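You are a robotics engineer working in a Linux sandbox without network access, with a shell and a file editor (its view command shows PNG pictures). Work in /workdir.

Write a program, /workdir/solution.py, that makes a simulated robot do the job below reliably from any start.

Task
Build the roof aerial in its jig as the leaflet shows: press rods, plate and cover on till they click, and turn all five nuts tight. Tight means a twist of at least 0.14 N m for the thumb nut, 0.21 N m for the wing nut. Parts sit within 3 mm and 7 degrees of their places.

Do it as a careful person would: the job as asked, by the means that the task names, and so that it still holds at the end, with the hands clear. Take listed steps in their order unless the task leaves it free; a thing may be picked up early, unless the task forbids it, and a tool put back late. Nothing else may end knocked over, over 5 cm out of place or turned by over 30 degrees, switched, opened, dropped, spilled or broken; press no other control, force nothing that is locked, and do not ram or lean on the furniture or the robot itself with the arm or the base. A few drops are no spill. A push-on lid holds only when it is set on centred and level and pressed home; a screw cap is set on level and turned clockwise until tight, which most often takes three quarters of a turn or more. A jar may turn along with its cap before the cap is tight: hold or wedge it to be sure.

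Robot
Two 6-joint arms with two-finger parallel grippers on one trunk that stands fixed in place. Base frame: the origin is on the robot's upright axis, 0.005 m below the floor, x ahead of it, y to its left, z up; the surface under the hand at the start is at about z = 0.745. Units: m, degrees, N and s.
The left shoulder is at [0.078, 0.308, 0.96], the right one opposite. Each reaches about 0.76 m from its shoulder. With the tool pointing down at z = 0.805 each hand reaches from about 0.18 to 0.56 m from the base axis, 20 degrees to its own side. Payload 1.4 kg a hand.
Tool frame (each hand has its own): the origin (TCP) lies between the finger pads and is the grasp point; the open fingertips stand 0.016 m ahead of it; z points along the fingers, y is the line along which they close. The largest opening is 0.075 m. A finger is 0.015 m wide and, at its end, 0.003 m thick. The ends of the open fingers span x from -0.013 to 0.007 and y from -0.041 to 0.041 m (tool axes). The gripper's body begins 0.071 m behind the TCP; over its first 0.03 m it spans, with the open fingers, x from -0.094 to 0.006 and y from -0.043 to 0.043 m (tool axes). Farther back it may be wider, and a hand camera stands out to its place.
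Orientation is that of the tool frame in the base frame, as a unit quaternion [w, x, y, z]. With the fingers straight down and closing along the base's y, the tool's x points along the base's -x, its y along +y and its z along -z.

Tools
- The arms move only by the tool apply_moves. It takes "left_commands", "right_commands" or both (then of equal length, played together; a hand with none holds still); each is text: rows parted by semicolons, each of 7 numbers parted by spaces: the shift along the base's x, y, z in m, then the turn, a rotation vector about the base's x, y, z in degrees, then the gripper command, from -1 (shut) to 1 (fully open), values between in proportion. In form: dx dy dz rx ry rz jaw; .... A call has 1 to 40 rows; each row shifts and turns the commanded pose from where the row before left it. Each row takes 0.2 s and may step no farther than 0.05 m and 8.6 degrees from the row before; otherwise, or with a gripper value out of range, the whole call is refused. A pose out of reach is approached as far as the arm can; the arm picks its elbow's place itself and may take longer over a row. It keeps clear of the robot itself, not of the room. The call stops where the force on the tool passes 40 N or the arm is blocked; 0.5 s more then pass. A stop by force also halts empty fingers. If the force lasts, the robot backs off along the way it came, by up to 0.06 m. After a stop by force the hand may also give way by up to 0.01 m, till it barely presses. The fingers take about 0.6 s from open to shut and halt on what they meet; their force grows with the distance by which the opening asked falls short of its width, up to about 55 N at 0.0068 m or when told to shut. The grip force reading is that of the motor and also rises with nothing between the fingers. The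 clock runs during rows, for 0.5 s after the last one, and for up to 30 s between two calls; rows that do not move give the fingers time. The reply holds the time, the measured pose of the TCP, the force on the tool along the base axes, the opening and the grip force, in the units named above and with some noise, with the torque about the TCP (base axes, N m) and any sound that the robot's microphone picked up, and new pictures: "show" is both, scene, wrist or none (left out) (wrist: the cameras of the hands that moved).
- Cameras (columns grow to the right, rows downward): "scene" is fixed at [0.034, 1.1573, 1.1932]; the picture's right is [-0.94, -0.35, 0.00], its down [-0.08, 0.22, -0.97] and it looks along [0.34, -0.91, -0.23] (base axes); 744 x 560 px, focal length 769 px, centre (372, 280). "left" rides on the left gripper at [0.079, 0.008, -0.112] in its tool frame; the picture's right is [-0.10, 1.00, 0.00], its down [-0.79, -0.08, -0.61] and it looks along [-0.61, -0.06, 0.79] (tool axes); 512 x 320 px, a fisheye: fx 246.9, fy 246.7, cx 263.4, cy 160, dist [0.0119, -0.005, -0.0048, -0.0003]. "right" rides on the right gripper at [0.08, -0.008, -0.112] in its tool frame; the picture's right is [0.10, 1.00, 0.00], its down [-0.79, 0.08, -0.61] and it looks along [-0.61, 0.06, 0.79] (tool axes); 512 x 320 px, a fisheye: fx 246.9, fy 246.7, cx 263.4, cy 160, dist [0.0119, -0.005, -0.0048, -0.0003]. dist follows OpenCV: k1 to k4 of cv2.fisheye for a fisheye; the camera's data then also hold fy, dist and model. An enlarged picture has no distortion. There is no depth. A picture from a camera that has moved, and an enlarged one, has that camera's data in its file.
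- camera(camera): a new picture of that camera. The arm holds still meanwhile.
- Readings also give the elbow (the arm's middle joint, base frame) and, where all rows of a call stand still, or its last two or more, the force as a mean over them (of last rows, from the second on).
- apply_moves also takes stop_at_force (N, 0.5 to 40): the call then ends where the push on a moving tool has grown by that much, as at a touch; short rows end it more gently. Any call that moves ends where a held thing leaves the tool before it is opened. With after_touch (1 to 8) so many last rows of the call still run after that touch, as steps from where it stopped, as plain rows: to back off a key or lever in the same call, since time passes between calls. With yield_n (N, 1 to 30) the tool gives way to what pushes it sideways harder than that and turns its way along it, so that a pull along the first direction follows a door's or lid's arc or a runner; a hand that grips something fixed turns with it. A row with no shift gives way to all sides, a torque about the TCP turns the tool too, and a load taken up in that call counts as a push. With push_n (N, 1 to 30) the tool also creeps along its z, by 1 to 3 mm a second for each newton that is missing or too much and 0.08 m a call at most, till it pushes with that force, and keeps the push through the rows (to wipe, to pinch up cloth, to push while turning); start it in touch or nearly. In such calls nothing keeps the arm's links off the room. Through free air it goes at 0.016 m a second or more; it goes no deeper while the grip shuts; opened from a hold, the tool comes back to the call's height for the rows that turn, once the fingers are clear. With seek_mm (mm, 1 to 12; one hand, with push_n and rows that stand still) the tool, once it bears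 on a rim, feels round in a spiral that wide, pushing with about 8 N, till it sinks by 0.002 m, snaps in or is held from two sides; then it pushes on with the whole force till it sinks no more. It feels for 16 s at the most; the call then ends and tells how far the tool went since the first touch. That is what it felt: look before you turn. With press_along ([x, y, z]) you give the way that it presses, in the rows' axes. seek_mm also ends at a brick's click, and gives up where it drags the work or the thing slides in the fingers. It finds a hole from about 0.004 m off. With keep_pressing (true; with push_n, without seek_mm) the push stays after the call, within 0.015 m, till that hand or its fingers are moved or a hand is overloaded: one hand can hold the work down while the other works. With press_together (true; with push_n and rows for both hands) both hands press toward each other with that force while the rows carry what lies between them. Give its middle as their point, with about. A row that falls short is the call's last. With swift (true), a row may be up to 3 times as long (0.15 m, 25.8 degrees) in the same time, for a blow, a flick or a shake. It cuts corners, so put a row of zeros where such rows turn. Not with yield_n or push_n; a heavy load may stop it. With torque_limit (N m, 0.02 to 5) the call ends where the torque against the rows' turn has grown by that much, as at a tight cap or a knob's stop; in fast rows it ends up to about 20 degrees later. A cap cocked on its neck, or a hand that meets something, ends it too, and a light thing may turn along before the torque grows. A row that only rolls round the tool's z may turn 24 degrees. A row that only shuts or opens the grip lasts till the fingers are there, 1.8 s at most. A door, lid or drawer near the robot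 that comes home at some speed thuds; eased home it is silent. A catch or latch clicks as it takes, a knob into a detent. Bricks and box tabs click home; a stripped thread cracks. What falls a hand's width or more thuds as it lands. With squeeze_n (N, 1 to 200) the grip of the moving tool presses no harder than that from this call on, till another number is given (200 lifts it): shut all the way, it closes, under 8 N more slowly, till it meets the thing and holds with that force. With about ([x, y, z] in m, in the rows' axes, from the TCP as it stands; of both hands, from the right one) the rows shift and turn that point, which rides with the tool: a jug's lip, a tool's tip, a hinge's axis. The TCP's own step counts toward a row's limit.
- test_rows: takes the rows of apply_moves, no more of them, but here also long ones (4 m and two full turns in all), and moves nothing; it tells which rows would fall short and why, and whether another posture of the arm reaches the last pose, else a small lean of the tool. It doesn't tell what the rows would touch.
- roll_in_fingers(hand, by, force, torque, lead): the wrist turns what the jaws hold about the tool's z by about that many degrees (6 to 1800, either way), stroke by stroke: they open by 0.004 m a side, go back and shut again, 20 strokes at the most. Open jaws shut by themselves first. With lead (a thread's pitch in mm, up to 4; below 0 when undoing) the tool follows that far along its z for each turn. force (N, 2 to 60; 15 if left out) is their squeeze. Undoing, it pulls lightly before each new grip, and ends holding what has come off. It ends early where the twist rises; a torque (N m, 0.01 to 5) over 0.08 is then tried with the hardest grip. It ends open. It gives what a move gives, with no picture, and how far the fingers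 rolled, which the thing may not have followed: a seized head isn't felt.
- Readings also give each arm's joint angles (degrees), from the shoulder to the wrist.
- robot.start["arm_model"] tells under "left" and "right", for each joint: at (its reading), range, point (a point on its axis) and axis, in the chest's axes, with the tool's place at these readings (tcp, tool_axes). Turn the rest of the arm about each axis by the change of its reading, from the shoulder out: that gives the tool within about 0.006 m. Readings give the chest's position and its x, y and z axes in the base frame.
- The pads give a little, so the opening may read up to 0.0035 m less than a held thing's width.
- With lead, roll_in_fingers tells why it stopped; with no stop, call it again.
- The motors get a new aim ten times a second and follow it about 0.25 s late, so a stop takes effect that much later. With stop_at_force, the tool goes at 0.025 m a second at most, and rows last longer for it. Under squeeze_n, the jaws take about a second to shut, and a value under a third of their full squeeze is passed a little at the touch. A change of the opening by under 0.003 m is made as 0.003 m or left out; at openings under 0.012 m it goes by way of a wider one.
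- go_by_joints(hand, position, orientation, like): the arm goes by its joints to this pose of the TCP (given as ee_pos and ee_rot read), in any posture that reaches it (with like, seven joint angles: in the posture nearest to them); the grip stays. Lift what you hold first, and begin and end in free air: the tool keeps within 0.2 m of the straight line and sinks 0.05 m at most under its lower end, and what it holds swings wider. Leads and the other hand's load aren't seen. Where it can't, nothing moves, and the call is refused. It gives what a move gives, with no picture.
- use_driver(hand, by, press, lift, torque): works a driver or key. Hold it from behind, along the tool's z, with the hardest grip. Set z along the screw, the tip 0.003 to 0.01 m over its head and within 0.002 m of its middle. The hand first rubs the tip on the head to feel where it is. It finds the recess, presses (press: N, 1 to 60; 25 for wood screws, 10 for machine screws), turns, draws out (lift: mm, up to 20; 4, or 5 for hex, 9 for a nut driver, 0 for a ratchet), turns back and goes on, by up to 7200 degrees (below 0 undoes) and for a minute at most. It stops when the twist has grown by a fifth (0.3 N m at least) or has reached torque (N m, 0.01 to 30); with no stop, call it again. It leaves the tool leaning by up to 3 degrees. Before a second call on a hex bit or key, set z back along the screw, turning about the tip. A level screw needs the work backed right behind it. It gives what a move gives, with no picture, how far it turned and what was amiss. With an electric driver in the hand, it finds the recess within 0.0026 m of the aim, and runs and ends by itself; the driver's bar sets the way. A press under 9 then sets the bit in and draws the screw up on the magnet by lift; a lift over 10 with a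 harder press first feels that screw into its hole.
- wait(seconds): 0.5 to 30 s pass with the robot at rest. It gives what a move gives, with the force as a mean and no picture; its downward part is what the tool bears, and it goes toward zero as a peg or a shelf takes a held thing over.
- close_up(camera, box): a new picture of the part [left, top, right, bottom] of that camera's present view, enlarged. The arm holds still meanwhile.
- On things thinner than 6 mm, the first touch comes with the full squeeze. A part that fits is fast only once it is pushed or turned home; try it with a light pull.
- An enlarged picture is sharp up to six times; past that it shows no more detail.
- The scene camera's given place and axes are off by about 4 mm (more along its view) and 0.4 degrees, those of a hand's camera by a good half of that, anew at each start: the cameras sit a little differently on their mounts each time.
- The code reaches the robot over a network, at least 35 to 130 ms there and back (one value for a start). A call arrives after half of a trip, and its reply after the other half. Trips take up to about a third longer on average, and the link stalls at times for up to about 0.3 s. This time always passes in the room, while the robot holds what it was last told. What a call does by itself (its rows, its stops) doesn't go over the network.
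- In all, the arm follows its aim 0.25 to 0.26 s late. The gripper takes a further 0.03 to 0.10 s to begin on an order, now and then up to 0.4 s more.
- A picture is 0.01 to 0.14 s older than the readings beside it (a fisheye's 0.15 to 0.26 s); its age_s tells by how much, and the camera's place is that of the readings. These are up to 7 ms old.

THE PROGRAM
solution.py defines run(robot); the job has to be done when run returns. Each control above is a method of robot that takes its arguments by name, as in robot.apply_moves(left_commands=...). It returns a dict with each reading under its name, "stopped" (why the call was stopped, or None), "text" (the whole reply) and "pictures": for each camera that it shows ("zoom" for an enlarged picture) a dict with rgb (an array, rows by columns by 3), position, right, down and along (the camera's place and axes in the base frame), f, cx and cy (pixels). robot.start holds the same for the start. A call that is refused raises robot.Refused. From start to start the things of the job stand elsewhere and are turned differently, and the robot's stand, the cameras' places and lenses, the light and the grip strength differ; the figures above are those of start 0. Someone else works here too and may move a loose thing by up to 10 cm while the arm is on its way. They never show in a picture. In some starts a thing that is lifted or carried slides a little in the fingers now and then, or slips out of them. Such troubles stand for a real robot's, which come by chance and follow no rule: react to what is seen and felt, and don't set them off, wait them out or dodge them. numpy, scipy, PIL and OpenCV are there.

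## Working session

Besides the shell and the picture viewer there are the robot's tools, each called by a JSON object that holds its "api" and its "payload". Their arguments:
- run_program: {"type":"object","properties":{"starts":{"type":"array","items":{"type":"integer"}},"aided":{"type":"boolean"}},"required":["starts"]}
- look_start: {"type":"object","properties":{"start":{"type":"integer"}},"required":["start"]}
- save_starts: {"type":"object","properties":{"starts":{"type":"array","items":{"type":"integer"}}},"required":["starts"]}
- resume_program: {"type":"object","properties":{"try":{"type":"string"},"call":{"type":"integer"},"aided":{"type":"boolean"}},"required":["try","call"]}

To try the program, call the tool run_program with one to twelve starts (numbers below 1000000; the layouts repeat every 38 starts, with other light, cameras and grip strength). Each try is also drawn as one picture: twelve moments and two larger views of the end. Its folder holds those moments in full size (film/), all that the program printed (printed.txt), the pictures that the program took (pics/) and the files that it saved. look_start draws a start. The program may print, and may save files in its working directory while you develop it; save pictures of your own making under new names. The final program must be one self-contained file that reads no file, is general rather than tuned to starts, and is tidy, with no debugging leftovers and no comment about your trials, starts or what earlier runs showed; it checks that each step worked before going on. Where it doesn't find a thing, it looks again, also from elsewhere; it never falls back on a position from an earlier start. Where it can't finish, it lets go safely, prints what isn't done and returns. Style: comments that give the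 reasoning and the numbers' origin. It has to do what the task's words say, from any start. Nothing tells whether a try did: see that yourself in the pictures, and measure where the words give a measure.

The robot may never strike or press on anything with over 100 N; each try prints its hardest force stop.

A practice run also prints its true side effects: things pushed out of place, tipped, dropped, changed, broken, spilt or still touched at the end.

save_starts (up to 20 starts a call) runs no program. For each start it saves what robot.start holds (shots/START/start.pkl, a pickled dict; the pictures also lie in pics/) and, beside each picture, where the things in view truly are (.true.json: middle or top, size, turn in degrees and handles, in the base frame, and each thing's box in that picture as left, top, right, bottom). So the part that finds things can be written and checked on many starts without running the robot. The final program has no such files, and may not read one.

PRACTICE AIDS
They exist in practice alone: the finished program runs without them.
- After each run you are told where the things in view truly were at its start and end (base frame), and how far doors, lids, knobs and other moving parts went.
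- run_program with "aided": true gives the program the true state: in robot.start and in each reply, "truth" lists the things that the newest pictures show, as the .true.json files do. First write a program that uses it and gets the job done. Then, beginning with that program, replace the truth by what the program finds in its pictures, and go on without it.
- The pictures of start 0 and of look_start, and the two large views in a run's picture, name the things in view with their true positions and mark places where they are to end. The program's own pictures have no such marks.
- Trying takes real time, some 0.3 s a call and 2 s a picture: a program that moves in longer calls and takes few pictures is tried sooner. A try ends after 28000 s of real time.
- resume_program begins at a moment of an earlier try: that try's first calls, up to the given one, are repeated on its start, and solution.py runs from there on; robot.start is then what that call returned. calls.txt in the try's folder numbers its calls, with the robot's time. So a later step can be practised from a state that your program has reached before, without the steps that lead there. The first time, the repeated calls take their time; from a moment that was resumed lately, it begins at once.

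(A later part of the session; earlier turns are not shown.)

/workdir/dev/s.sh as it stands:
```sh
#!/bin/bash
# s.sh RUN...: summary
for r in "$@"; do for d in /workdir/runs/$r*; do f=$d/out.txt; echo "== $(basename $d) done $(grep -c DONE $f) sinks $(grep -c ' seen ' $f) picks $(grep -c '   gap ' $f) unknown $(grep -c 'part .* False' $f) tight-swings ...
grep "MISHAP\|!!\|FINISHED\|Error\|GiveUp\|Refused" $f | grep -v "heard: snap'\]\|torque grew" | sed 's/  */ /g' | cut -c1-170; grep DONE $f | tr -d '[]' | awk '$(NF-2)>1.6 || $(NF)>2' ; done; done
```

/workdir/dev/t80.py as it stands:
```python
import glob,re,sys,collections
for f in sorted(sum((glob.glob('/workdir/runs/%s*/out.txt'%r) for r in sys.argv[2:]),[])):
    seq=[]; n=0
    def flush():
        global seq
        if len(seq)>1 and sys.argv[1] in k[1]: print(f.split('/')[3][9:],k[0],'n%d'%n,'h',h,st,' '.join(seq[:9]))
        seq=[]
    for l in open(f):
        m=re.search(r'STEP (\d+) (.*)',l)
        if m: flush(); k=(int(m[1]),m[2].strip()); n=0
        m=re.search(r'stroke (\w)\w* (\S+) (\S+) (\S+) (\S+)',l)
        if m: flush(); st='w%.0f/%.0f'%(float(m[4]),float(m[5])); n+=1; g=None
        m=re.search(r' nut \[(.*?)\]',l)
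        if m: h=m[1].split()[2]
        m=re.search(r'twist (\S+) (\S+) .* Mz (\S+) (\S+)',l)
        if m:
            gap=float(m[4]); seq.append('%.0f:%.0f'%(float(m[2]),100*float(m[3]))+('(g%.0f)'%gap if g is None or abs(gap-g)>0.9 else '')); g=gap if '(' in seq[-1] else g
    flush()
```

{"api": "run_program", "payload": {"starts": [96,97,60,61,62,63,140,65,133,152,158,170], "aided": true}}

```text
start 96: the program ran to its end; ended at 2380 s after 1511 calls; force stops 0; side effects: none; picture: runs/060_start96/film.png
truly, at the start (base frame, m): dipole loop middle [0.414, -0.434, 0.765], turned -94.0 degrees; balun board middle [0.584, 0.138, 0.766], turned -4.0 degrees; reflector grid middle [0.409, -0.513, 0.807], turned 86.0 degrees; nylon washer middle [0.346, -0.243, 0.761], turned -94.0 degrees; mast saddle middle [0.502, -0.312, 0.756], turned -94.0 degrees; mast strap middle [0.563, -0.316, 0.768], turned -94.0 degrees; short director rod middle [0.375, 0.328, 0.762], turned -94.0 degrees; short director rod middle [0.664, 0.21, 0.757], turned -54.0 degrees; medium director rod middle [0.371, 0.252, 0.762], turned -94.0 degrees; medium director rod middle [0.543, 0.279, 0.762], turned -94.0 degrees; medium director rod middle [0.616, 0.361, 0.757], turned -95.0 degrees; long director rod middle [0.373, 0.29, 0.762], turned -94.0 degrees; long director rod middle [0.545, 0.317, 0.762], turned -94.0 degrees; terminal plate middle [0.354, 0.173, 0.766], turned -158.0 degrees; thumb nut middle [0.521, -0.137, 0.757], turned -75.0 degrees; thumb nut middle [0.346, 0.07, 0.757], turned 109.0 degrees
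truly, at the end (base frame, m): dipole loop middle [0.432, -0.12, 0.804], turned -94.0 degrees; balun board middle [0.435, -0.098, 0.81], turned -95.0 degrees; reflector grid middle [0.427, -0.215, 0.839], turned -94.0 degrees; nylon washer middle [0.426, -0.236, 0.801], turned -93.0 degrees; mast saddle middle [0.42, -0.322, 0.802], turned -94.0 degrees; mast strap middle [0.42, -0.322, 0.818], turned 86.0 degrees; short director rod middle [0.452, 0.185, 0.796], turned -93.0 degrees; short director rod middle [0.45, 0.147, 0.796], turned 86.0 degrees; medium director rod middle [0.447, 0.109, 0.796], turned -94.0 degrees; medium director rod middle [0.445, 0.071, 0.796], turned -94.0 degrees; medium director rod middle [0.443, 0.033, 0.796], turned 86.0 degrees; long director rod middle [0.44, -0.005, 0.796], turned -94.0 degrees; long director rod middle [0.438, -0.043, 0.796], turned -94.0 degrees; terminal plate middle [0.434, -0.098, 0.8], turned 86.0 degrees; thumb nut middle [0.455, -0.1, 0.814], turned 93.0 degrees; terminal cover middle [0.434, -0.098, 0.816], turned 86.0 degrees
At the medium rod: it has slipped from the fingers.
At the medium rod: it has fallen.
At the saddle: it has moved.

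start 97: the program ran to its end; ended at 2391 s after 1664 calls; force stops 0; side effects: none; picture: runs/060_start97/film.png
truly, at the start (base frame, m): dipole loop middle [0.489, -0.404, 0.764], turned -88.0 degrees; balun board middle [0.608, 0.182, 0.765], turned 2.0 degrees; reflector grid middle [0.491, -0.482, 0.806], turned 92.0 degrees; nylon washer middle [0.404, -0.219, 0.76], turned -88.0 degrees; mast saddle middle [0.565, -0.274, 0.755], turned -88.0 degrees; mast strap middle [0.627, -0.273, 0.767], turned -88.0 degrees; short director rod middle [0.383, 0.352, 0.761], turned -88.0 degrees; short director rod middle [0.553, 0.421, 0.756], turned 107.0 degrees; medium director rod middle [0.682, 0.238, 0.756], turned 157.0 degrees; medium director rod middle [0.554, 0.319, 0.761], turned -88.0 degrees; medium director rod middle [0.34, 0.275, 0.756], turned 90.0 degrees; long director rod middle [0.384, 0.314, 0.761], turned -88.0 degrees; long director rod middle [0.553, 0.357, 0.761], turned -88.0 degrees; terminal plate middle [0.362, 0.181, 0.765], turned -33.0 degrees; thumb nut middle [0.548, -0.033, 0.756], turned 1.0 degrees; thumb nut middle [0.525, 0.006, 0.756], turned -24.0 degrees
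truly, at the end (base frame, m): dipole loop middle [0.48, -0.089, 0.804], turned -89.0 degrees; balun board middle [0.479, -0.067, 0.81], turned -89.0 degrees; reflector grid middle [0.483, -0.183, 0.838], turned -89.0 degrees; nylon washer middle [0.483, -0.205, 0.8], turned -89.0 degrees; mast saddle middle [0.484, -0.291, 0.801], turned -89.0 degrees; mast strap middle [0.485, -0.291, 0.817], turned -89.0 degrees; short director rod middle [0.472, 0.217, 0.796], turned -89.0 degrees; short director rod middle [0.473, 0.179, 0.796], turned 91.0 degrees; medium director rod middle [0.476, 0.065, 0.796], turned 92.0 degrees; medium director rod middle [0.474, 0.141, 0.796], turned -89.0 degrees; medium director rod middle [0.475, 0.103, 0.796], turned 91.0 degrees; long director rod middle [0.478, -0.011, 0.796], turned -89.0 degrees; long director rod middle [0.477, 0.027, 0.796], turned -89.0 degrees; terminal plate middle [0.479, -0.067, 0.8], turned -89.0 degrees; thumb nut middle [0.458, -0.068, 0.814], turned -122.0 degrees; thumb nut middle [0.5, -0.067, 0.814], turned 180.0 degrees
At the thumb nut: the fingers missed the nut.

start 60: the program ran to its end; ended at 2354 s after 1568 calls; force stops 0; side effects: none; picture: runs/060_start60/film.png
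truly, at the start (base frame, m): dipole loop middle [0.425, -0.301, 0.764], turned -91.0 degrees; balun board middle [0.566, 0.279, 0.765], turned -1.0 degrees; reflector grid middle [0.424, -0.38, 0.806], turned 89.0 degrees; nylon washer middle [0.347, -0.113, 0.76], turned -91.0 degrees; mast saddle middle [0.506, -0.175, 0.755], turned -91.0 degrees; mast strap middle [0.568, -0.176, 0.767], turned -91.0 degrees; short director rod middle [0.63, 0.359, 0.756], turned 11.0 degrees; short director rod middle [0.567, 0.514, 0.756], turned -90.0 degrees; medium director rod middle [0.348, 0.382, 0.761], turned -91.0 degrees; medium director rod middle [0.518, 0.418, 0.761], turned -91.0 degrees; medium director rod middle [0.384, 0.519, 0.756], turned -98.0 degrees; long director rod middle [0.348, 0.42, 0.761], turned -91.0 degrees; long director rod middle [0.518, 0.456, 0.761], turned -91.0 degrees; terminal plate middle [0.318, 0.277, 0.765], turned -109.0 degrees; thumb nut middle [0.482, 0.083, 0.756], turned -153.0 degrees; thumb nut middle [0.51, -0.088, 0.756], turned -51.0 degrees
truly, at the end (base frame, m): dipole loop middle [0.428, 0.014, 0.803], turned -90.0 degrees; balun board middle [0.429, 0.036, 0.809], turned -90.0 degrees; reflector grid middle [0.428, -0.082, 0.838], turned -91.0 degrees; nylon washer middle [0.428, -0.102, 0.8], turned -90.0 degrees; mast saddle middle [0.426, -0.188, 0.801], turned -91.0 degrees; mast strap middle [0.426, -0.188, 0.816], turned -91.0 degrees; short director rod middle [0.432, 0.282, 0.795], turned -91.0 degrees; short director rod middle [0.432, 0.32, 0.795], turned -91.0 degrees; medium director rod middle [0.431, 0.244, 0.795], turned -91.0 degrees; medium director rod middle [0.431, 0.206, 0.795], turned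 -91.0 degrees; medium director rod middle [0.431, 0.168, 0.795], turned 89.0 degrees; long director rod middle [0.43, 0.13, 0.795], turned -91.0 degrees; long director rod middle [0.43, 0.092, 0.795], turned -91.0 degrees; terminal plate middle [0.429, 0.036, 0.799], turned -91.0 degrees; thumb nut middle [0.45, 0.035, 0.813], turned -71.0 degrees; thumb nut middle [0.408, 0.036, 0.813], turned -80.0 degrees
At the long rod: the fingers missed it.
At the long rod: it has moved.
At the balun: the fingers missed it.

start 61: the program ran to its end; ended at 2161 s after 1524 calls; force stops 0; side effects: none; picture: runs/060_start61/film.png
truly, at the start (base frame, m): dipole loop middle [0.479, -0.384, 0.771], turned -89.0 degrees; balun board middle [0.605, 0.2, 0.772], turned 1.0 degrees; reflector grid middle [0.48, -0.463, 0.813], turned 91.0 degrees; nylon washer middle [0.396, -0.198, 0.767], turned -89.0 degrees; mast saddle middle [0.557, -0.256, 0.762], turned -89.0 degrees; mast strap middle [0.619, -0.255, 0.773], turned -89.0 degrees; short director rod middle [0.345, 0.404, 0.763], turned -124.0 degrees; short director rod middle [0.554, 0.299, 0.768], turned -89.0 degrees; medium director rod middle [0.384, 0.296, 0.768], turned -89.0 degrees; medium director rod middle [0.553, 0.337, 0.768], turned -89.0 degrees; medium director rod middle [0.519, 0.451, 0.761], turned 91.0 degrees; long director rod middle [0.383, 0.334, 0.768], turned -89.0 degrees; long director rod middle [0.553, 0.375, 0.768], turned -89.0 degrees; terminal plate middle [0.337, 0.217, 0.772], turned -78.0 degrees; thumb nut middle [0.36, -0.059, 0.763], turned -28.0 degrees; thumb nut middle [0.567, -0.042, 0.763], turned -88.0 degrees
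truly, at the end (base frame, m): dipole loop middle [0.474, -0.07, 0.81], turned -89.0 degrees; balun board middle [0.473, -0.048, 0.816], turned -89.0 degrees; reflector grid middle [0.476, -0.165, 0.845], turned -89.0 degrees; nylon washer middle [0.475, -0.186, 0.807], turned -136.0 degrees; mast saddle middle [0.477, -0.271, 0.808], turned -89.0 degrees; mast strap middle [0.477, -0.272, 0.823], turned -89.0 degrees; short director rod middle [0.47, 0.198, 0.802], turned 91.0 degrees; short director rod middle [0.47, 0.236, 0.802], turned -89.0 degrees; medium director rod middle [0.471, 0.16, 0.802], turned -91.0 degrees; medium director rod middle [0.471, 0.122, 0.802], turned -89.0 degrees; medium director rod middle [0.472, 0.084, 0.802], turned -89.0 degrees; long director rod middle [0.473, 0.008, 0.802], turned -89.0 degrees; long director rod middle [0.472, 0.046, 0.802], turned -89.0 degrees; terminal plate middle [0.474, -0.048, 0.806], turned -89.0 degrees; thumb nut middle [0.453, -0.048, 0.82], turned 109.0 degrees; thumb nut middle [0.495, -0.048, 0.82], turned 120.0 degrees

start 62: the program ran to its end; ended at 1941 s after 1405 calls; force stops 0; side effects: none; picture: runs/060_start62/film.png
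truly, at the start (base frame, m): dipole loop middle [0.42, -0.278, 0.777], turned -91.0 degrees; balun board middle [0.565, 0.302, 0.778], turned -1.0 degrees; reflector grid middle [0.418, -0.357, 0.819], turned 89.0 degrees; nylon washer middle [0.343, -0.089, 0.773], turned -91.0 degrees; mast saddle middle [0.64, -0.205, 0.768], turned 97.0 degrees; mast strap middle [0.564, -0.153, 0.78], turned -91.0 degrees; short director rod middle [0.348, 0.482, 0.774], turned -91.0 degrees; short director rod middle [0.517, 0.403, 0.774], turned -91.0 degrees; medium director rod middle [0.347, 0.406, 0.774], turned -91.0 degrees; medium director rod middle [0.518, 0.441, 0.774], turned -91.0 degrees; medium director rod middle [0.349, 0.52, 0.774], turned -91.0 degrees; long director rod middle [0.348, 0.444, 0.774], turned -91.0 degrees; long director rod middle [0.632, 0.445, 0.769], turned 4.0 degrees; terminal plate middle [0.321, 0.302, 0.778], turned -28.0 degrees; thumb nut middle [0.557, 0.109, 0.769], turned 129.0 degrees; thumb nut middle [0.258, 0.058, 0.769], turned 145.0 degrees
truly, at the end (base frame, m): dipole loop middle [0.426, 0.036, 0.816], turned -91.0 degrees; balun board middle [0.425, 0.059, 0.822], turned 89.0 degrees; reflector grid middle [0.424, -0.058, 0.851], turned -91.0 degrees; nylon washer middle [0.424, -0.079, 0.813], turned -102.0 degrees; mast saddle middle [0.421, -0.165, 0.814], turned 89.0 degrees; mast strap middle [0.421, -0.165, 0.83], turned -91.0 degrees; short director rod middle [0.431, 0.343, 0.808], turned -91.0 degrees; short director rod middle [0.43, 0.305, 0.808], turned -91.0 degrees; medium director rod middle [0.429, 0.229, 0.808], turned -91.0 degrees; medium director rod middle [0.428, 0.191, 0.808], turned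 -91.0 degrees; medium director rod middle [0.43, 0.267, 0.808], turned -91.0 degrees; long director rod middle [0.428, 0.153, 0.808], turned -91.0 degrees; long director rod middle [0.427, 0.115, 0.808], turned 89.0 degrees; terminal plate middle [0.426, 0.059, 0.812], turned 89.0 degrees; thumb nut middle [0.405, 0.059, 0.826], turned 106.0 degrees; thumb nut middle [0.447, 0.058, 0.826], turned 91.0 degrees
At the saddle: the fingers missed it.
At the saddle: it has slipped from the fingers.
At the saddle: it has fallen.

start 63: the program ran to its end; ended at 2284 s after 1604 calls; force stops 0; side effects: none; picture: runs/060_start63/film.png
truly, at the start (base frame, m): dipole loop middle [0.474, -0.381, 0.761], turned -84.0 degrees; balun board middle [0.55, 0.211, 0.762], turned 6.0 degrees; reflector grid middle [0.482, -0.46, 0.803], turned 96.0 degrees; nylon washer middle [0.376, -0.203, 0.757], turned -84.0 degrees; mast saddle middle [0.541, -0.247, 0.752], turned -84.0 degrees; mast strap middle [0.603, -0.241, 0.764], turned -84.0 degrees; short director rod middle [0.313, 0.364, 0.758], turned -84.0 degrees; short director rod middle [0.549, 0.441, 0.753], turned 93.0 degrees; medium director rod middle [0.321, 0.289, 0.758], turned -84.0 degrees; medium director rod middle [0.486, 0.344, 0.758], turned -84.0 degrees; medium director rod middle [0.401, 0.43, 0.753], turned -96.0 degrees; long director rod middle [0.317, 0.327, 0.758], turned -84.0 degrees; long director rod middle [0.482, 0.382, 0.758], turned -84.0 degrees; terminal plate middle [0.314, 0.197, 0.762], turned 166.0 degrees; thumb nut middle [0.574, 0.052, 0.753], turned 159.0 degrees; thumb nut middle [0.333, -0.06, 0.753], turned 39.0 degrees
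truly, at the end (base frame, m): dipole loop middle [0.442, -0.068, 0.8], turned -84.0 degrees; balun board middle [0.439, -0.047, 0.806], turned -84.0 degrees; reflector grid middle [0.452, -0.163, 0.835], turned -84.0 degrees; nylon washer middle [0.453, -0.183, 0.797], turned -129.0 degrees; mast saddle middle [0.462, -0.269, 0.798], turned -84.0 degrees; mast strap middle [0.462, -0.269, 0.814], turned -84.0 degrees; short director rod middle [0.412, 0.236, 0.792], turned -84.0 degrees; short director rod middle [0.416, 0.199, 0.792], turned -84.0 degrees; medium director rod middle [0.42, 0.161, 0.792], turned -84.0 degrees; medium director rod middle [0.423, 0.123, 0.792], turned -84.0 degrees; medium director rod middle [0.427, 0.085, 0.792], turned 96.0 degrees; long director rod middle [0.435, 0.009, 0.792], turned -84.0 degrees; long director rod middle [0.431, 0.047, 0.792], turned -84.0 degrees; terminal plate middle [0.44, -0.046, 0.796], turned 96.0 degrees; thumb nut middle [0.461, -0.044, 0.81], turned -11.0 degrees; terminal cover middle [0.44, -0.046, 0.811], turned 96.0 degrees

start 140: the program ran to its end; ended at 2298 s after 1607 calls; force stops 0; side effects: none; picture: runs/060_start140/film.png
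truly, at the start (base frame, m): dipole loop middle [0.499, -0.29, 0.772], turned -85.0 degrees; balun board middle [0.588, 0.3, 0.773], turned 5.0 degrees; reflector grid middle [0.505, -0.369, 0.814], turned 95.0 degrees; nylon washer middle [0.404, -0.11, 0.768], turned -85.0 degrees; mast saddle middle [0.702, -0.242, 0.763], turned -78.0 degrees; mast strap middle [0.63, -0.153, 0.775], turned -85.0 degrees; short director rod middle [0.355, 0.459, 0.769], turned -85.0 degrees; short director rod middle [0.53, 0.396, 0.769], turned -85.0 degrees; medium director rod middle [0.36, 0.383, 0.769], turned -85.0 degrees; medium director rod middle [0.654, 0.374, 0.764], turned -7.0 degrees; medium director rod middle [0.352, 0.496, 0.769], turned -85.0 degrees; long director rod middle [0.358, 0.421, 0.769], turned -85.0 degrees; long director rod middle [0.526, 0.57, 0.755], turned -111.0 degrees; terminal plate middle [0.346, 0.307, 0.773], turned -176.0 degrees; thumb nut middle [0.556, 0.014, 0.764], turned 22.0 degrees; thumb nut middle [0.529, 0.094, 0.764], turned -38.0 degrees
truly, at the end (base frame, m): dipole loop middle [0.474, 0.024, 0.811], turned -85.0 degrees; balun board middle [0.472, 0.046, 0.817], turned -85.0 degrees; reflector grid middle [0.482, -0.071, 0.846], turned -86.0 degrees; nylon washer middle [0.483, -0.092, 0.808], turned -131.0 degrees; mast saddle middle [0.489, -0.178, 0.809], turned 94.0 degrees; mast strap middle [0.489, -0.178, 0.825], turned -86.0 degrees; short director rod middle [0.45, 0.329, 0.803], turned -86.0 degrees; short director rod middle [0.453, 0.291, 0.803], turned -86.0 degrees; medium director rod middle [0.459, 0.215, 0.803], turned -86.0 degrees; medium director rod middle [0.462, 0.177, 0.803], turned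 95.0 degrees; medium director rod middle [0.456, 0.253, 0.803], turned -85.0 degrees; long director rod middle [0.465, 0.139, 0.803], turned -85.0 degrees; long director rod middle [0.468, 0.102, 0.803], turned -86.0 degrees; terminal plate middle [0.472, 0.046, 0.807], turned 94.0 degrees; thumb nut middle [0.493, 0.047, 0.821], turned 37.0 degrees; thumb nut middle [0.452, 0.044, 0.821], turned -164.0 degrees
At the thumb nut: the fingers missed the nut.
At the saddle: it lies otherwise than it seemed.
At the saddle: it has slipped from the fingers.
At the saddle: it has fallen.

start 65: the program ran to its end; ended at 2411 s after 1598 calls; force stops 0; side effects: none; picture: runs/060_start65/film.png
truly, at the start (base frame, m): dipole loop middle [0.489, -0.359, 0.759], turned -84.0 degrees; balun board middle [0.558, 0.234, 0.76], turned 6.0 degrees; reflector grid middle [0.498, -0.437, 0.801], turned 96.0 degrees; nylon washer middle [0.389, -0.182, 0.755], turned -84.0 degrees; mast saddle middle [0.71, -0.25, 0.75], turned 145.0 degrees; mast strap middle [0.616, -0.217, 0.762], turned -84.0 degrees; short director rod middle [0.32, 0.385, 0.756], turned -84.0 degrees; short director rod middle [0.497, 0.328, 0.756], turned -84.0 degrees; medium director rod middle [0.427, 0.466, 0.751], turned 98.0 degrees; medium director rod middle [0.619, 0.329, 0.751], turned -3.0 degrees; medium director rod middle [0.316, 0.422, 0.756], turned -84.0 degrees; long director rod middle [0.324, 0.347, 0.756], turned -84.0 degrees; long director rod middle [0.489, 0.404, 0.756], turned -84.0 degrees; terminal plate middle [0.297, 0.248, 0.76], turned -96.0 degrees; thumb nut middle [0.559, -0.02, 0.751], turned 37.0 degrees; thumb nut middle [0.324,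 0.107, 0.751], turned -32.0 degrees
truly, at the end (base frame, m): dipole loop middle [0.453, -0.046, 0.798], turned -84.0 degrees; balun board middle [0.451, -0.024, 0.804], turned -84.0 degrees; reflector grid middle [0.465, -0.141, 0.833], turned -84.0 degrees; nylon washer middle [0.466, -0.161, 0.795], turned -128.0 degrees; mast saddle middle [0.476, -0.247, 0.796], turned 96.0 degrees; mast strap middle [0.476, -0.247, 0.812], turned -84.0 degrees; short director rod middle [0.42, 0.258, 0.79], turned -83.0 degrees; short director rod middle [0.424, 0.22, 0.79], turned -84.0 degrees; medium director rod middle [0.433, 0.145, 0.79], turned 97.0 degrees; medium director rod middle [0.437, 0.107, 0.79], turned -84.0 degrees; medium director rod middle [0.429, 0.182, 0.79], turned -83.0 degrees; long director rod middle [0.445, 0.031, 0.79], turned -84.0 degrees; long director rod middle [0.441, 0.069, 0.79], turned -84.0 degrees; terminal plate middle [0.452, -0.024, 0.794], turned 96.0 degrees; thumb nut middle [0.472, -0.022, 0.808], turned -81.0 degrees; thumb nut middle [0.431, -0.027, 0.808], turned -150.0 degrees
At the short rod: it has moved.

start 133: the program ran to its end; ended at 2366 s after 1710 calls; force stops 0; side effects: none; picture: runs/060_start133/film.png
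truly, at the start (base frame, m): dipole loop middle [0.509, -0.335, 0.766], turned -85.0 degrees; balun board middle [0.589, 0.257, 0.767], turned 5.0 degrees; reflector grid middle [0.516, -0.413, 0.808], turned 95.0 degrees; nylon washer middle [0.412, -0.156, 0.762], turned -85.0 degrees; mast saddle middle [0.577, -0.201, 0.757], turned -85.0 degrees; mast strap middle [0.638, -0.195, 0.769], turned -85.0 degrees; short director rod middle [0.354, 0.412, 0.763], turned -85.0 degrees; short director rod middle [0.65, 0.338, 0.758], turned -173.0 degrees; medium director rod middle [0.361, 0.337, 0.763], turned -85.0 degrees; medium director rod middle [0.527, 0.39, 0.763], turned -85.0 degrees; medium director rod middle [0.49, 0.489, 0.758], turned 74.0 degrees; long director rod middle [0.357, 0.374, 0.763], turned -85.0 degrees; long director rod middle [0.523, 0.428, 0.763], turned -85.0 degrees; terminal plate middle [0.343, 0.262, 0.767], turned 92.0 degrees; thumb nut middle [0.367, 0.187, 0.758], turned -167.0 degrees; thumb nut middle [0.42, 0.078, 0.758], turned -131.0 degrees
truly, at the end (base frame, m): dipole loop middle [0.479, -0.021, 0.805], turned -84.0 degrees; balun board middle [0.478, 0.001, 0.811], turned -84.0 degrees; reflector grid middle [0.489, -0.116, 0.84], turned -85.0 degrees; nylon washer middle [0.49, -0.137, 0.802], turned -159.0 degrees; mast saddle middle [0.498, -0.223, 0.803], turned -85.0 degrees; mast strap middle [0.499, -0.222, 0.819], turned -85.0 degrees; short director rod middle [0.451, 0.283, 0.797], turned -84.0 degrees; short director rod middle [0.455, 0.245, 0.797], turned -85.0 degrees; medium director rod middle [0.458, 0.207, 0.797], turned -85.0 degrees; medium director rod middle [0.462, 0.169, 0.797],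 turned -85.0 degrees; medium director rod middle [0.465, 0.132, 0.797], turned 95.0 degrees; long director rod middle [0.472, 0.056, 0.797], turned -85.0 degrees; long director rod middle [0.469, 0.094, 0.797], turned -84.0 degrees; terminal plate middle [0.478, 0.0, 0.801], turned 95.0 degrees; thumb nut middle [0.457, -0.002, 0.815], turned 163.0 degrees; thumb nut middle [0.499, 0.002, 0.815], turned -29.0 degrees
At the medium rod: it has slipped from the fingers.
At the medium rod: it has fallen.
At the cover: it has moved.

start 152: the program ran to its end; ended at 2423 s after 1651 calls; force stops 0; side effects: none; picture: runs/060_start152/film.png
truly, at the start (base frame, m): dipole loop middle [0.465, -0.477, 0.771], turned -94.0 degrees; balun board middle [0.637, 0.095, 0.772], turned -4.0 degrees; reflector grid middle [0.459, -0.556, 0.813], turned 86.0 degrees; nylon washer middle [0.397, -0.285, 0.767], turned -94.0 degrees; mast saddle middle [0.553, -0.355, 0.762], turned -94.0 degrees; mast strap middle [0.615, -0.359, 0.774], turned -94.0 degrees; short director rod middle [0.429, 0.285, 0.768], turned -94.0 degrees; short director rod middle [0.72, 0.142, 0.763], turned -36.0 degrees; medium director rod middle [0.424, 0.209, 0.768], turned -94.0 degrees; medium director rod middle [0.596, 0.236, 0.768], turned -94.0 degrees; medium director rod middle [0.518, 0.317, 0.763], turned -93.0 degrees; long director rod middle [0.427, 0.247, 0.768], turned -94.0 degrees; long director rod middle [0.599, 0.274, 0.768], turned -94.0 degrees; terminal plate middle [0.363, 0.14, 0.772], turned -92.0 degrees; thumb nut middle [0.413, -0.052, 0.763], turned -108.0 degrees; terminal cover middle [0.372, -0.135, 0.77], turned -100.0 degrees
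truly, at the end (base frame, m): dipole loop middle [0.485, -0.161, 0.81], turned -94.0 degrees; balun board middle [0.486, -0.14, 0.816], turned -94.0 degrees; reflector grid middle [0.479, -0.256, 0.845], turned -94.0 degrees; nylon washer middle [0.477, -0.277, 0.807], turned -139.0 degrees; mast saddle middle [0.471, -0.364, 0.808], turned 86.0 degrees; mast strap middle [0.471, -0.363, 0.824], turned -94.0 degrees; short director rod middle [0.506, 0.144, 0.802], turned -93.0 degrees; short director rod middle [0.503, 0.106, 0.802], turned -94.0 degrees; medium director rod middle [0.501, 0.068, 0.802], turned -94.0 degrees; medium director rod middle [0.498, 0.03, 0.802], turned -94.0 degrees; medium director rod middle [0.495, -0.008, 0.802], turned 86.0 degrees; long director rod middle [0.49, -0.084, 0.802], turned 86.0 degrees; long director rod middle [0.493, -0.046, 0.802], turned -94.0 degrees; terminal plate middle [0.486, -0.14, 0.806], turned -94.0 degrees; thumb nut middle [0.507, -0.141, 0.82], turned 138.0 degrees; terminal cover middle [0.486, -0.14, 0.822], turned -94.0 degrees
At the short rod: the fingers missed it.

start 158: the program ran to its end; ended at 2330 s after 1668 calls; force stops 0; side effects: none; picture: runs/060_start158/film.png
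truly, at the start (base frame, m): dipole loop middle [0.459, -0.428, 0.775], turned -85.0 degrees; balun board middle [0.544, 0.163, 0.776], turned 5.0 degrees; reflector grid middle [0.466, -0.507, 0.817], turned 95.0 degrees; nylon washer middle [0.364, -0.249, 0.771], turned -85.0 degrees; mast saddle middle [0.528, -0.295, 0.766], turned -85.0 degrees; mast strap middle [0.59, -0.29, 0.778], turned -85.0 degrees; short director rod middle [0.31, 0.32, 0.772], turned -85.0 degrees; short director rod middle [0.486, 0.259, 0.772], turned -85.0 degrees; medium director rod middle [0.27, 0.206, 0.767], turned -112.0 degrees; medium director rod middle [0.624, 0.231, 0.767], turned -58.0 degrees; medium director rod middle [0.28, 0.406, 0.756], turned -85.0 degrees; long director rod middle [0.313, 0.282, 0.772], turned -85.0 degrees; long director rod middle [0.52, 0.363, 0.767], turned 91.0 degrees; terminal plate middle [0.3, 0.103, 0.776], turned -176.0 degrees; thumb nut middle [0.35, -0.053, 0.767], turned -67.0 degrees; thumb nut middle [0.274, -0.133, 0.767], turned 84.0 degrees
truly, at the end (base frame, m): dipole loop middle [0.431, -0.115, 0.814], turned -85.0 degrees; balun board middle [0.43, -0.093, 0.82], turned 95.0 degrees; reflector grid middle [0.44, -0.209, 0.849], turned -85.0 degrees; nylon washer middle [0.441, -0.23, 0.811], turned -128.0 degrees; mast saddle middle [0.448, -0.315, 0.812], turned 95.0 degrees; mast strap middle [0.448, -0.316, 0.828], turned -85.0 degrees; short director rod middle [0.41, 0.152, 0.806], turned -86.0 degrees; short director rod middle [0.407, 0.19, 0.806], turned -85.0 degrees; medium director rod middle [0.413, 0.114, 0.806], turned 95.0 degrees; medium director rod middle [0.42, 0.039, 0.806], turned 95.0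 degrees; medium director rod middle [0.416, 0.077, 0.806], turned 94.0 degrees; long director rod middle [0.423, 0.001, 0.806], turned -85.0 degrees; long director rod middle [0.426, -0.037, 0.806], turned -85.0 degrees; terminal plate middle [0.431, -0.093, 0.81], turned 95.0 degrees; thumb nut middle [0.451, -0.091, 0.824], turned -96.0 degrees; thumb nut middle [0.41, -0.094, 0.824], turned -113.0 degrees

start 170: the program ran to its end; ended at 3205 s after 1859 calls; force stops 0; side effects: none; picture: runs/060_start170/film.png
truly, at the start (base frame, m): dipole loop middle [0.498, -0.328, 0.773], turned -94.0 degrees; balun board middle [0.672, 0.244, 0.774], turned -4.0 degrees; reflector grid middle [0.493, -0.407, 0.815], turned 86.0 degrees; nylon washer middle [0.431, -0.136, 0.769], turned -94.0 degrees; mast saddle middle [0.33, -0.202, 0.764], turned -100.0 degrees; mast strap middle [0.648, -0.211, 0.776], turned -94.0 degrees; short director rod middle [0.464, 0.434, 0.77], turned -94.0 degrees; short director rod middle [0.629, 0.347, 0.77], turned -94.0 degrees; medium director rod middle [0.459, 0.358, 0.77], turned -94.0 degrees; medium director rod middle [0.631, 0.385, 0.77], turned -94.0 degrees; medium director rod middle [0.467, 0.472, 0.77], turned -94.0 degrees; long director rod middle [0.496, 0.513, 0.755], turned 86.0 degrees; long director rod middle [0.709, 0.481, 0.765], turned 103.0 degrees; terminal plate middle [0.424, 0.277, 0.774], turned -106.0 degrees; thumb nut middle [0.659, 0.059, 0.765], turned -46.0 degrees; thumb nut middle [0.667, 0.133, 0.765], turned -131.0 degrees
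truly, at the end (base frame, m): dipole loop middle [0.519, -0.013, 0.812], turned -94.0 degrees; balun board middle [0.52, 0.009, 0.818], turned -94.0 degrees; reflector grid middle [0.513, -0.107, 0.847], turned -94.0 degrees; nylon washer middle [0.511, -0.128, 0.809], turned -93.0 degrees; mast saddle middle [0.506, -0.214, 0.81], turned -94.0 degrees; mast strap middle [0.506, -0.214, 0.826], turned -94.0 degrees; short director rod middle [0.54, 0.292, 0.804], turned -94.0 degrees; short director rod middle [0.537, 0.254, 0.804], turned -94.0 degrees; medium director rod middle [0.535, 0.217, 0.804], turned -94.0 degrees; medium director rod middle [0.53, 0.141, 0.804], turned -94.0 degrees; medium director rod middle [0.532, 0.179, 0.804], turned -94.0 degrees; long director rod middle [0.527, 0.103, 0.804], turned 86.0 degrees; long director rod middle [0.525, 0.065, 0.804], turned 86.0 degrees; terminal plate middle [0.521, 0.009, 0.808], turned -94.0 degrees; terminal cover middle [0.521, 0.009, 0.824], turned 86.0 degrees; wing nut middle [0.508, -0.181, 0.83], turned 166.0 degrees
At the long rod: it has moved.
At the long rod: it has slipped from the fingers.
At the long rod: it has fallen.
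```

```bash
cd /workdir/dev; ./s.sh 060
```

```text
== 060_start133 done 20 sinks 32 picks 28 unknown 0 tight-swings 15
[295 400s w1074] !! apply_moves ['stopped in row 3 (left hand): the held thing left the tool; the commanded pose is now the measured one']
[295 400s w1074] MISHAP it has slipped from the fingers 
[296 400s w1074] MISHAP it has fallen 
[922 1241s w2797] MISHAP it has moved 
[1710 2366s w4784] FINISHED
== 060_start140 done 20 sinks 24 picks 32 unknown 0 tight-swings 8
[669 890s w1905] MISHAP the fingers missed the nut 
[1266 1774s w3564] MISHAP it lies otherwise than it seemed 
[1280 1808s w3610] !! apply_moves ['stopped in row 8 (right hand): the held thing left the tool; the commanded pose is now the measured one']
[1280 1808s w3610] MISHAP it has slipped from the fingers 
[1281 1809s w3611] MISHAP it has fallen 
[1607 2298s w4589] FINISHED
== 060_start152 done 20 sinks 31 picks 32 unknown 0 tight-swings 27
[200 324s w965] MISHAP the fingers missed it 
[1345 1964s w4026] !! apply_moves ['stopped in row 1 (right hand): the held thing left the tool; the commanded pose is now the measured one']
[1651 2423s w4845] FINISHED
717 1075s w2187 DONE balun 0.4 0.8 2.5
== 060_start158 done 20 sinks 36 picks 32 unknown 0 tight-swings 23
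[1668 2330s w4604] FINISHED
== 060_start170 done 20 sinks 24 picks 37 unknown 0 tight-swings 15
[483 736s w1726] MISHAP it has moved 
[531 1261s w2531] !! apply_moves ['stopped in row 7 (left hand): the held thing left the tool; the commanded pose is now the measured one']
[531 1261s w2531] MISHAP it has slipped from the fingers 
[532 1262s w2532] MISHAP it has fallen 
[1842 3184s w6150] !! apply_moves ['stopped in row 1 (right hand): the held thing left the tool; the commanded pose is now the measured one']
[1859 3205s w6188] FINISHED
== 060_start60 done 20 sinks 33 picks 31 unknown 0 tight-swings 13
[385 568s w1282] MISHAP the fingers missed it 
[387 573s w1318] MISHAP it has moved 
[604 911s w1797] MISHAP the fingers missed it 
[1568 2354s w4636] FINISHED
== 060_start61 done 20 sinks 27 picks 28 unknown 0 tight-swings 16
[1524 2161s w4379] FINISHED
== 060_start62 done 20 sinks 26 picks 28 unknown 0 tight-swings 6
[644 839s w1960] !! apply_moves ["left hand out of reach, approached as far as the arm can: row 1 (row 1: the arm can't take that pose from this posture; short by 0.0 m a
[1094 1481s w3081] MISHAP the fingers missed it 
[1106 1495s w3105] !! apply_moves ['stopped in row 7 (right hand): the held thing left the tool; the commanded pose is now the measured one']
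[1106 1495s w3105] MISHAP it has slipped from the fingers 
[1107 1496s w3105] MISHAP it has fallen 
[1272 1746s w3548] !! apply_moves ['stopped in row 1 (right hand): the held thing left the tool; the commanded pose is now the measured one']
[1284 1761s w3579] !! apply_moves ["right hand out of reach, approached as far as the arm can: row 1 (row 1: the arm can't take that pose from this posture; short by 0.0 
[1405 1941s w3944] FINISHED
472 598s w1275 DONE dipole 0.7 1.2 2.1
== 060_start63 done 20 sinks 28 picks 29 unknown 0 tight-swings 23
[1604 2284s w4377] FINISHED
== 060_start65 done 20 sinks 26 picks 32 unknown 0 tight-swings 28
[129 197s w773] MISHAP it has moved 
[1276 1931s w3845] !! caught [ 0.1 1. 0.6 -0.1 -0. 0.1]
[1598 2411s w4752] FINISHED
== 060_start96 done 20 sinks 25 picks 29 unknown 0 tight-swings 26
[312 483s w1212] !! apply_moves ['stopped in row 6 (left hand): the held thing left the tool; the commanded pose is now the measured one']
[312 483s w1212] MISHAP it has slipped from the fingers 
[313 484s w1213] MISHAP it has fallen 
[1198 1814s w3740] MISHAP it has moved 
[1511 2380s w4778] FINISHED
== 060_start97 done 20 sinks 32 picks 32 unknown 0 tight-swings 22
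[727 1029s w2227] MISHAP the fingers missed the nut 
[1664 2391s w4716] FINISHED
```

```bash
cd /workdir/dev; python t80.py thumb 060; python t80.py wing 060
```

```text
133 10 n20 h 0.4 w22/20 27:-11(g20) 5:48
133 11 n17 h 0.2 w22/30 60:-13(g20) 5:41
140 10 n18 h 0.4 w22/10 69:-13(g20) 6:30 5:38
140 11 n14 h 0.5 w22/30 11:-13(g20) 6:24 6:36 6:28
152 10 n12 h 0.3 w22/20 62:-12(g20) 6:13 6:25 6:37
152 11 n7 h 2.5 w22/0 68:-7(g20) 7:9 7:4 7:4 7:7 7:6 7:5 7:3 7:4
152 11 n13 h 0.2 w22/40 64:-11(g20) 6:28 6:25 6:31 6:51
158 10 n14 h 0.3 w22/20 20:-15(g20) 6:14 6:17 6:32 5:38
158 11 n13 h 0.2 w22/40 10:-22(g20) 6:40
170 10 n24 h 0.4 w22/40 29:-6(g20) 7:28 6:39 6:47
170 11 n19 h 0.1 w22/30 10:-35(g20) 6:38 5:50
60 10 n15 h 0.2 w22/20 73:-16(g20) 5:42
60 11 n15 h 0.1 w22/30 3:-30(g20) 6:34 5:42
61 10 n14 h 0.3 w22/15 19:-16(g20) 6:28 6:31
61 11 n16 h 0.4 w22/30 2:-23(g20) 5:40
62 10 n15 h 0.3 w22/10 10:-19(g20) 6:21 5:37
62 11 n12 h 0.3 w22/40 78:-27(g20) 6:31 5:40
63 10 n13 h 0.3 w22/10 4:-14(g20) 6:18 6:28 5:29
63 11 n16 h 0.2 w22/40 68:-13(g20) 7:28 6:42
65 10 n15 h 0.1 w22/20 4:-17(g20) 6:23 6:34 5:30
65 11 n15 h 0.2 w22/30 5:-15(g20) 7:27 7:32
96 10 n16 h 0.1 w22/10 5:-16(g20) 6:29 5:41
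96 11 n14 h 0.1 w22/30 10:-16(g20) 6:33 5:34
97 10 n17 h 0.2 w22/20 33:-18(g20) 5:29 5:35
97 11 n15 h 0.1 w22/30 9:-23(g20) 6:32 6:29
133 15 n35 h 0.8 w33/0 29:-15(g32) 5:36 4:43 4:44
133 18 n12 h 0.3 w33/10 170:-8(g31) 5:28 5:49 4:50
133 19 n12 h 0.1 w33/0 171:-16(g32) 4:36 4:47 4:47
140 15 n29 h 0.6 w33/15 31:-18(g32) 5:44 5:38 5:44 3:55
140 18 n13 h 0.5 w33/10 5:-14(g32) 5:30 5:40 4:50
140 19 n12 h 0.3 w33/0 168:-20(g32) 5:34 5:39 4:54
152 15 n34 h -0.5 w33/5 47:-19(g31) 5:37 5:39 6:19 7:-13(g17) 7:-4(g0)
152 15 n36 h 0.6 w33/0 24:-23(g32) 5:26 5:35 5:45 4:38 4:48 4:39
152 18 n12 h 0.6 w33/10 158:-6(g32) 6:20 5:40 5:40
152 19 n12 h 0.3 w33/0 171:-9(g31) 5:53
158 15 n31 h 0.4 w33/5 35:-21(g32) 5:35 4:45 4:43
158 18 n12 h 0.6 w33/10 167:-8(g32) 5:34 5:46 4:53
158 19 n12 h 1.5 w33/0 166:-14(g32) 5:33 4:46 4:45
158 19 n13 h 0.3 w33/0 2:-20(g31) 3:54
170 15 n33 h 0.5 w33/0 27:-9(g31) 5:37 4:42 3:43
170 18 n12 h 0.3 w33/10 163:13(g30) 6:57
170 19 n12 h 1. w33/0 159:1(g7) 9:7 9:-2(g6) 8:2 6:4(g0)
170 19 n14 h 0.3 w33/0 4:-28(g32) 3:41 3:53
60 15 n26 h 0.9 w33/40 1:-25(g31) 5:76
60 18 n12 h 0.5 w33/10 151:-8(g32) 5:27 5:37 5:46 4:49
60 19 n12 h 0.2 w13/15 133:-26(g12) 5:37 4:35 5:33 5:34 5:28 4:50 4:48
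61 15 n32 h 0.5 w33/40 3:-14(g32) 6:40 6:51
61 18 n12 h 0.5 w33/10 156:-17(g32) 5:31 5:41 4:44
61 19 n12 h 0.2 w33/0 163:-15(g32) 5:46 4:34 4:51
62 15 n25 h 0.7 w33/40 4:-11(g32) 7:27 6:36 6:55
62 18 n12 h 0.8 w33/10 148:-6(g22) 8:4(g6) 8:-2 8:-2(g0)
62 18 n13 h 0.7 w33/10 3:-18(g32) 4:48 4:59
62 19 n12 h 0.4 w13/0 139:-16(g12) 6:23 6:27 6:14 5:30 5:38 4:36 4:45 4:47
63 15 n36 h 0.3 w33/5 42:-27(g32) 4:34 4:39 4:54
63 18 n12 h 0.4 w33/10 159:-7(g31) 5:28 5:46 4:46
63 19 n12 h 0.3 w33/5 152:-23(g32) 5:44 4:49
65 15 n31 h 0.5 w33/5 31:-14(g32) 5:39 4:42
65 18 n12 h 0.4 w33/10 166:-10(g32) 5:28 5:48 4:46
65 19 n12 h 0.3 w33/0 159:-16(g32) 4:44 4:47
96 15 n29 h 0.4 w33/15 49:-10(g31) 5:50 5:59
96 18 n12 h 0.4 w33/10 153:-16(g32) 5:30 5:38 5:49
96 19 n12 h 0.3 w33/5 138:-21(g32) 5:38 4:49
97 15 n34 h 0.2 w33/5 66:-10(g31) 5:41 4:49
97 18 n12 h 0.5 w33/10 166:-14(g31) 5:43 5:53
97 19 n12 h 0.3 w33/0 155:-3(g31) 5:51
```

View /workdir/runs/060_start140/film.png

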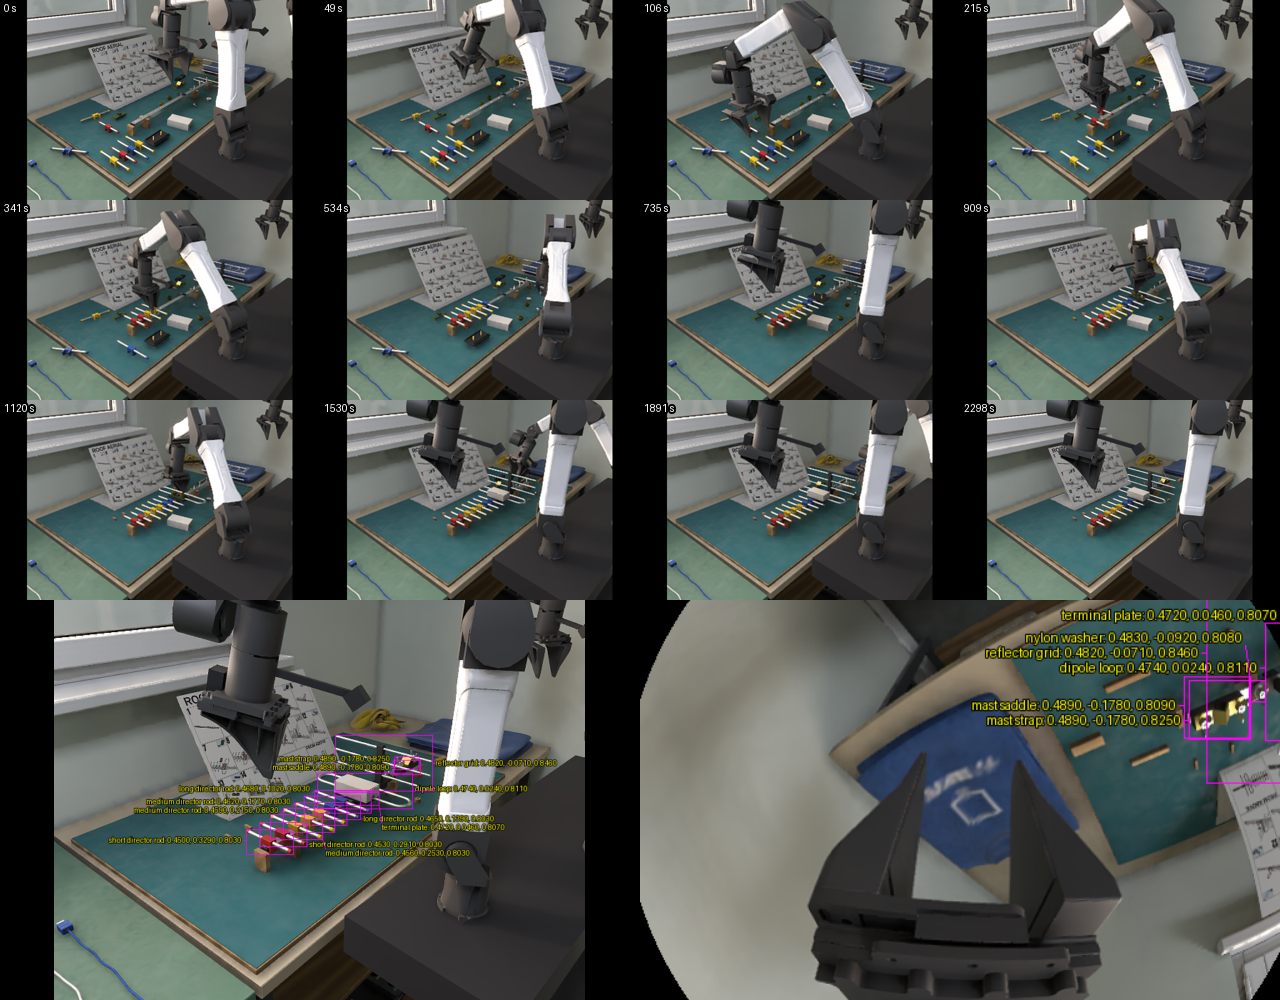

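```bash
cd /workdir/dev; cat build.py; python build.py final; awk 'length>120{print FILENAME":"FNR": "length}' /workdir/solution.py | wc -l; grep -n -v "#dev" src/*.py | awk -F: '{l=$0; sub(/^[^:]*:[0-9]*:/,"",l); if(length(l)>120) print $1":"$2":"l}'; echo; grep -n -i "#.*\(start\|trial\|runs\?\b\|tries\|showed\|measure\|was seen\|fitting\)\|\"\"\".*\(start\|trial\|show that\)\|measurements" /workdir/solution.py
```

```text
import glob,sys,re
def source(dev=True):
    s=''.join(open(f).read() for f in sorted(glob.glob('/workdir/dev/src/*.py')))
    if dev: return s+open('/workdir/dev/devtools.py').read()
    return ''.join(l for l in s.splitlines(True) if not l.rstrip().endswith('#dev')).rstrip()+'\n'
if __name__=='__main__':
    s=source(False) if sys.argv[1]=='final' else source()+open('/workdir/dev/'+sys.argv[1]).read()
    compile(s,'s','exec'); open('/workdir/solution.py','w').write(s); print(len(s.splitlines()),'lines')
2819 lines
8
src/67_path.py:24:                       BACKDROP.distance(corners).min() - 8, TRUNK.distance(at(self.bench.stand.value, corners)).min() - 8)
src/70_plan.py:103:        strain = np.array(strain + [np.maximum(*strain)]) + (300 - at(bench.stand.value, grid @ np.eye(2, 3))[:, 0]).clip(0)
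src/70_plan.py:181:                        table[row, column] += 4 * self.bench.screened(arm, P @ grip.T, at(P, thing.shape.middle), thing) ** 2
src/75_survey.py:8:LOOKOUTS = [[(x * s - 15, y, 62) for y, s in ((130, 1), (390, -1), (-110, 1), (-370, -1)) for x in (-115, 0, 115)] + STRIP,
src/75_survey.py:112:            for yaw, lean, side in itertools.product((0, ahead / 2, ahead, -50, 50, -90, 90), range(-10, 41, 5), (0, -15, 15)):
src/75_survey.py:173:        clear = self.sight_test(arm, but, 1.5)(seen) & ~leaflet & (ground[:, 0] > -MAT[0]) & (abs(ground[:, 1]) < MAT[1])
src/75_survey.py:182:            return (np.where(clear, stuff, hidden) * inside - clear * stuff.clip(0) * beside).sum() / (inside.sum() + 20)
src/75_survey.py:234:        starts = [fit for guess in self.guesses(kind, camera[:3, 3], middle, scatter, lying, others) for fit in start(*guess)]

14:    """Something didn't go as expected; the step starts over."""
247:# The kit. Sizes are measured from close pictures of the parts. A part's origin
268:    # Parts that are on measure 0.35 mm nearer than the middle of the jig's outline.
555:        """Starts afresh from a value, or from an Estimate with all its ties."""
612:# Each joint's place on the link before it and its axis, from robot.start["arm_model"].
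622:# both from fitting the camera's true poses to the readings.
703:    Camera measurements show that the tool's place reads true in the home posture whatever
997:    """order is its symmetry about z. At the start it lies upright, or in one of the turns of found.
1124:# Fitting a shape's edges to a picture
1207:        """The best fit from several starts, also turned about the least known axis."""
1901:# How a part is taken to lie: as at the start, a little off that, or any way at all.
2073:        # Thin parts lie on blocks at the start. doubt is of the height and the two tilts.
2292:        # If the aerial hides the part from over the grip, it is measured against the jig from elsewhere.
2395:# Fitting the parts
2643:        idle = [0.06]  # the torques read while it runs freely: the joints' friction
2715:            # A push is surer than a grip in which the part may squirm, so it gets two tries first.
2768:        """Does the first of these steps, starting over after each mishap."""
```

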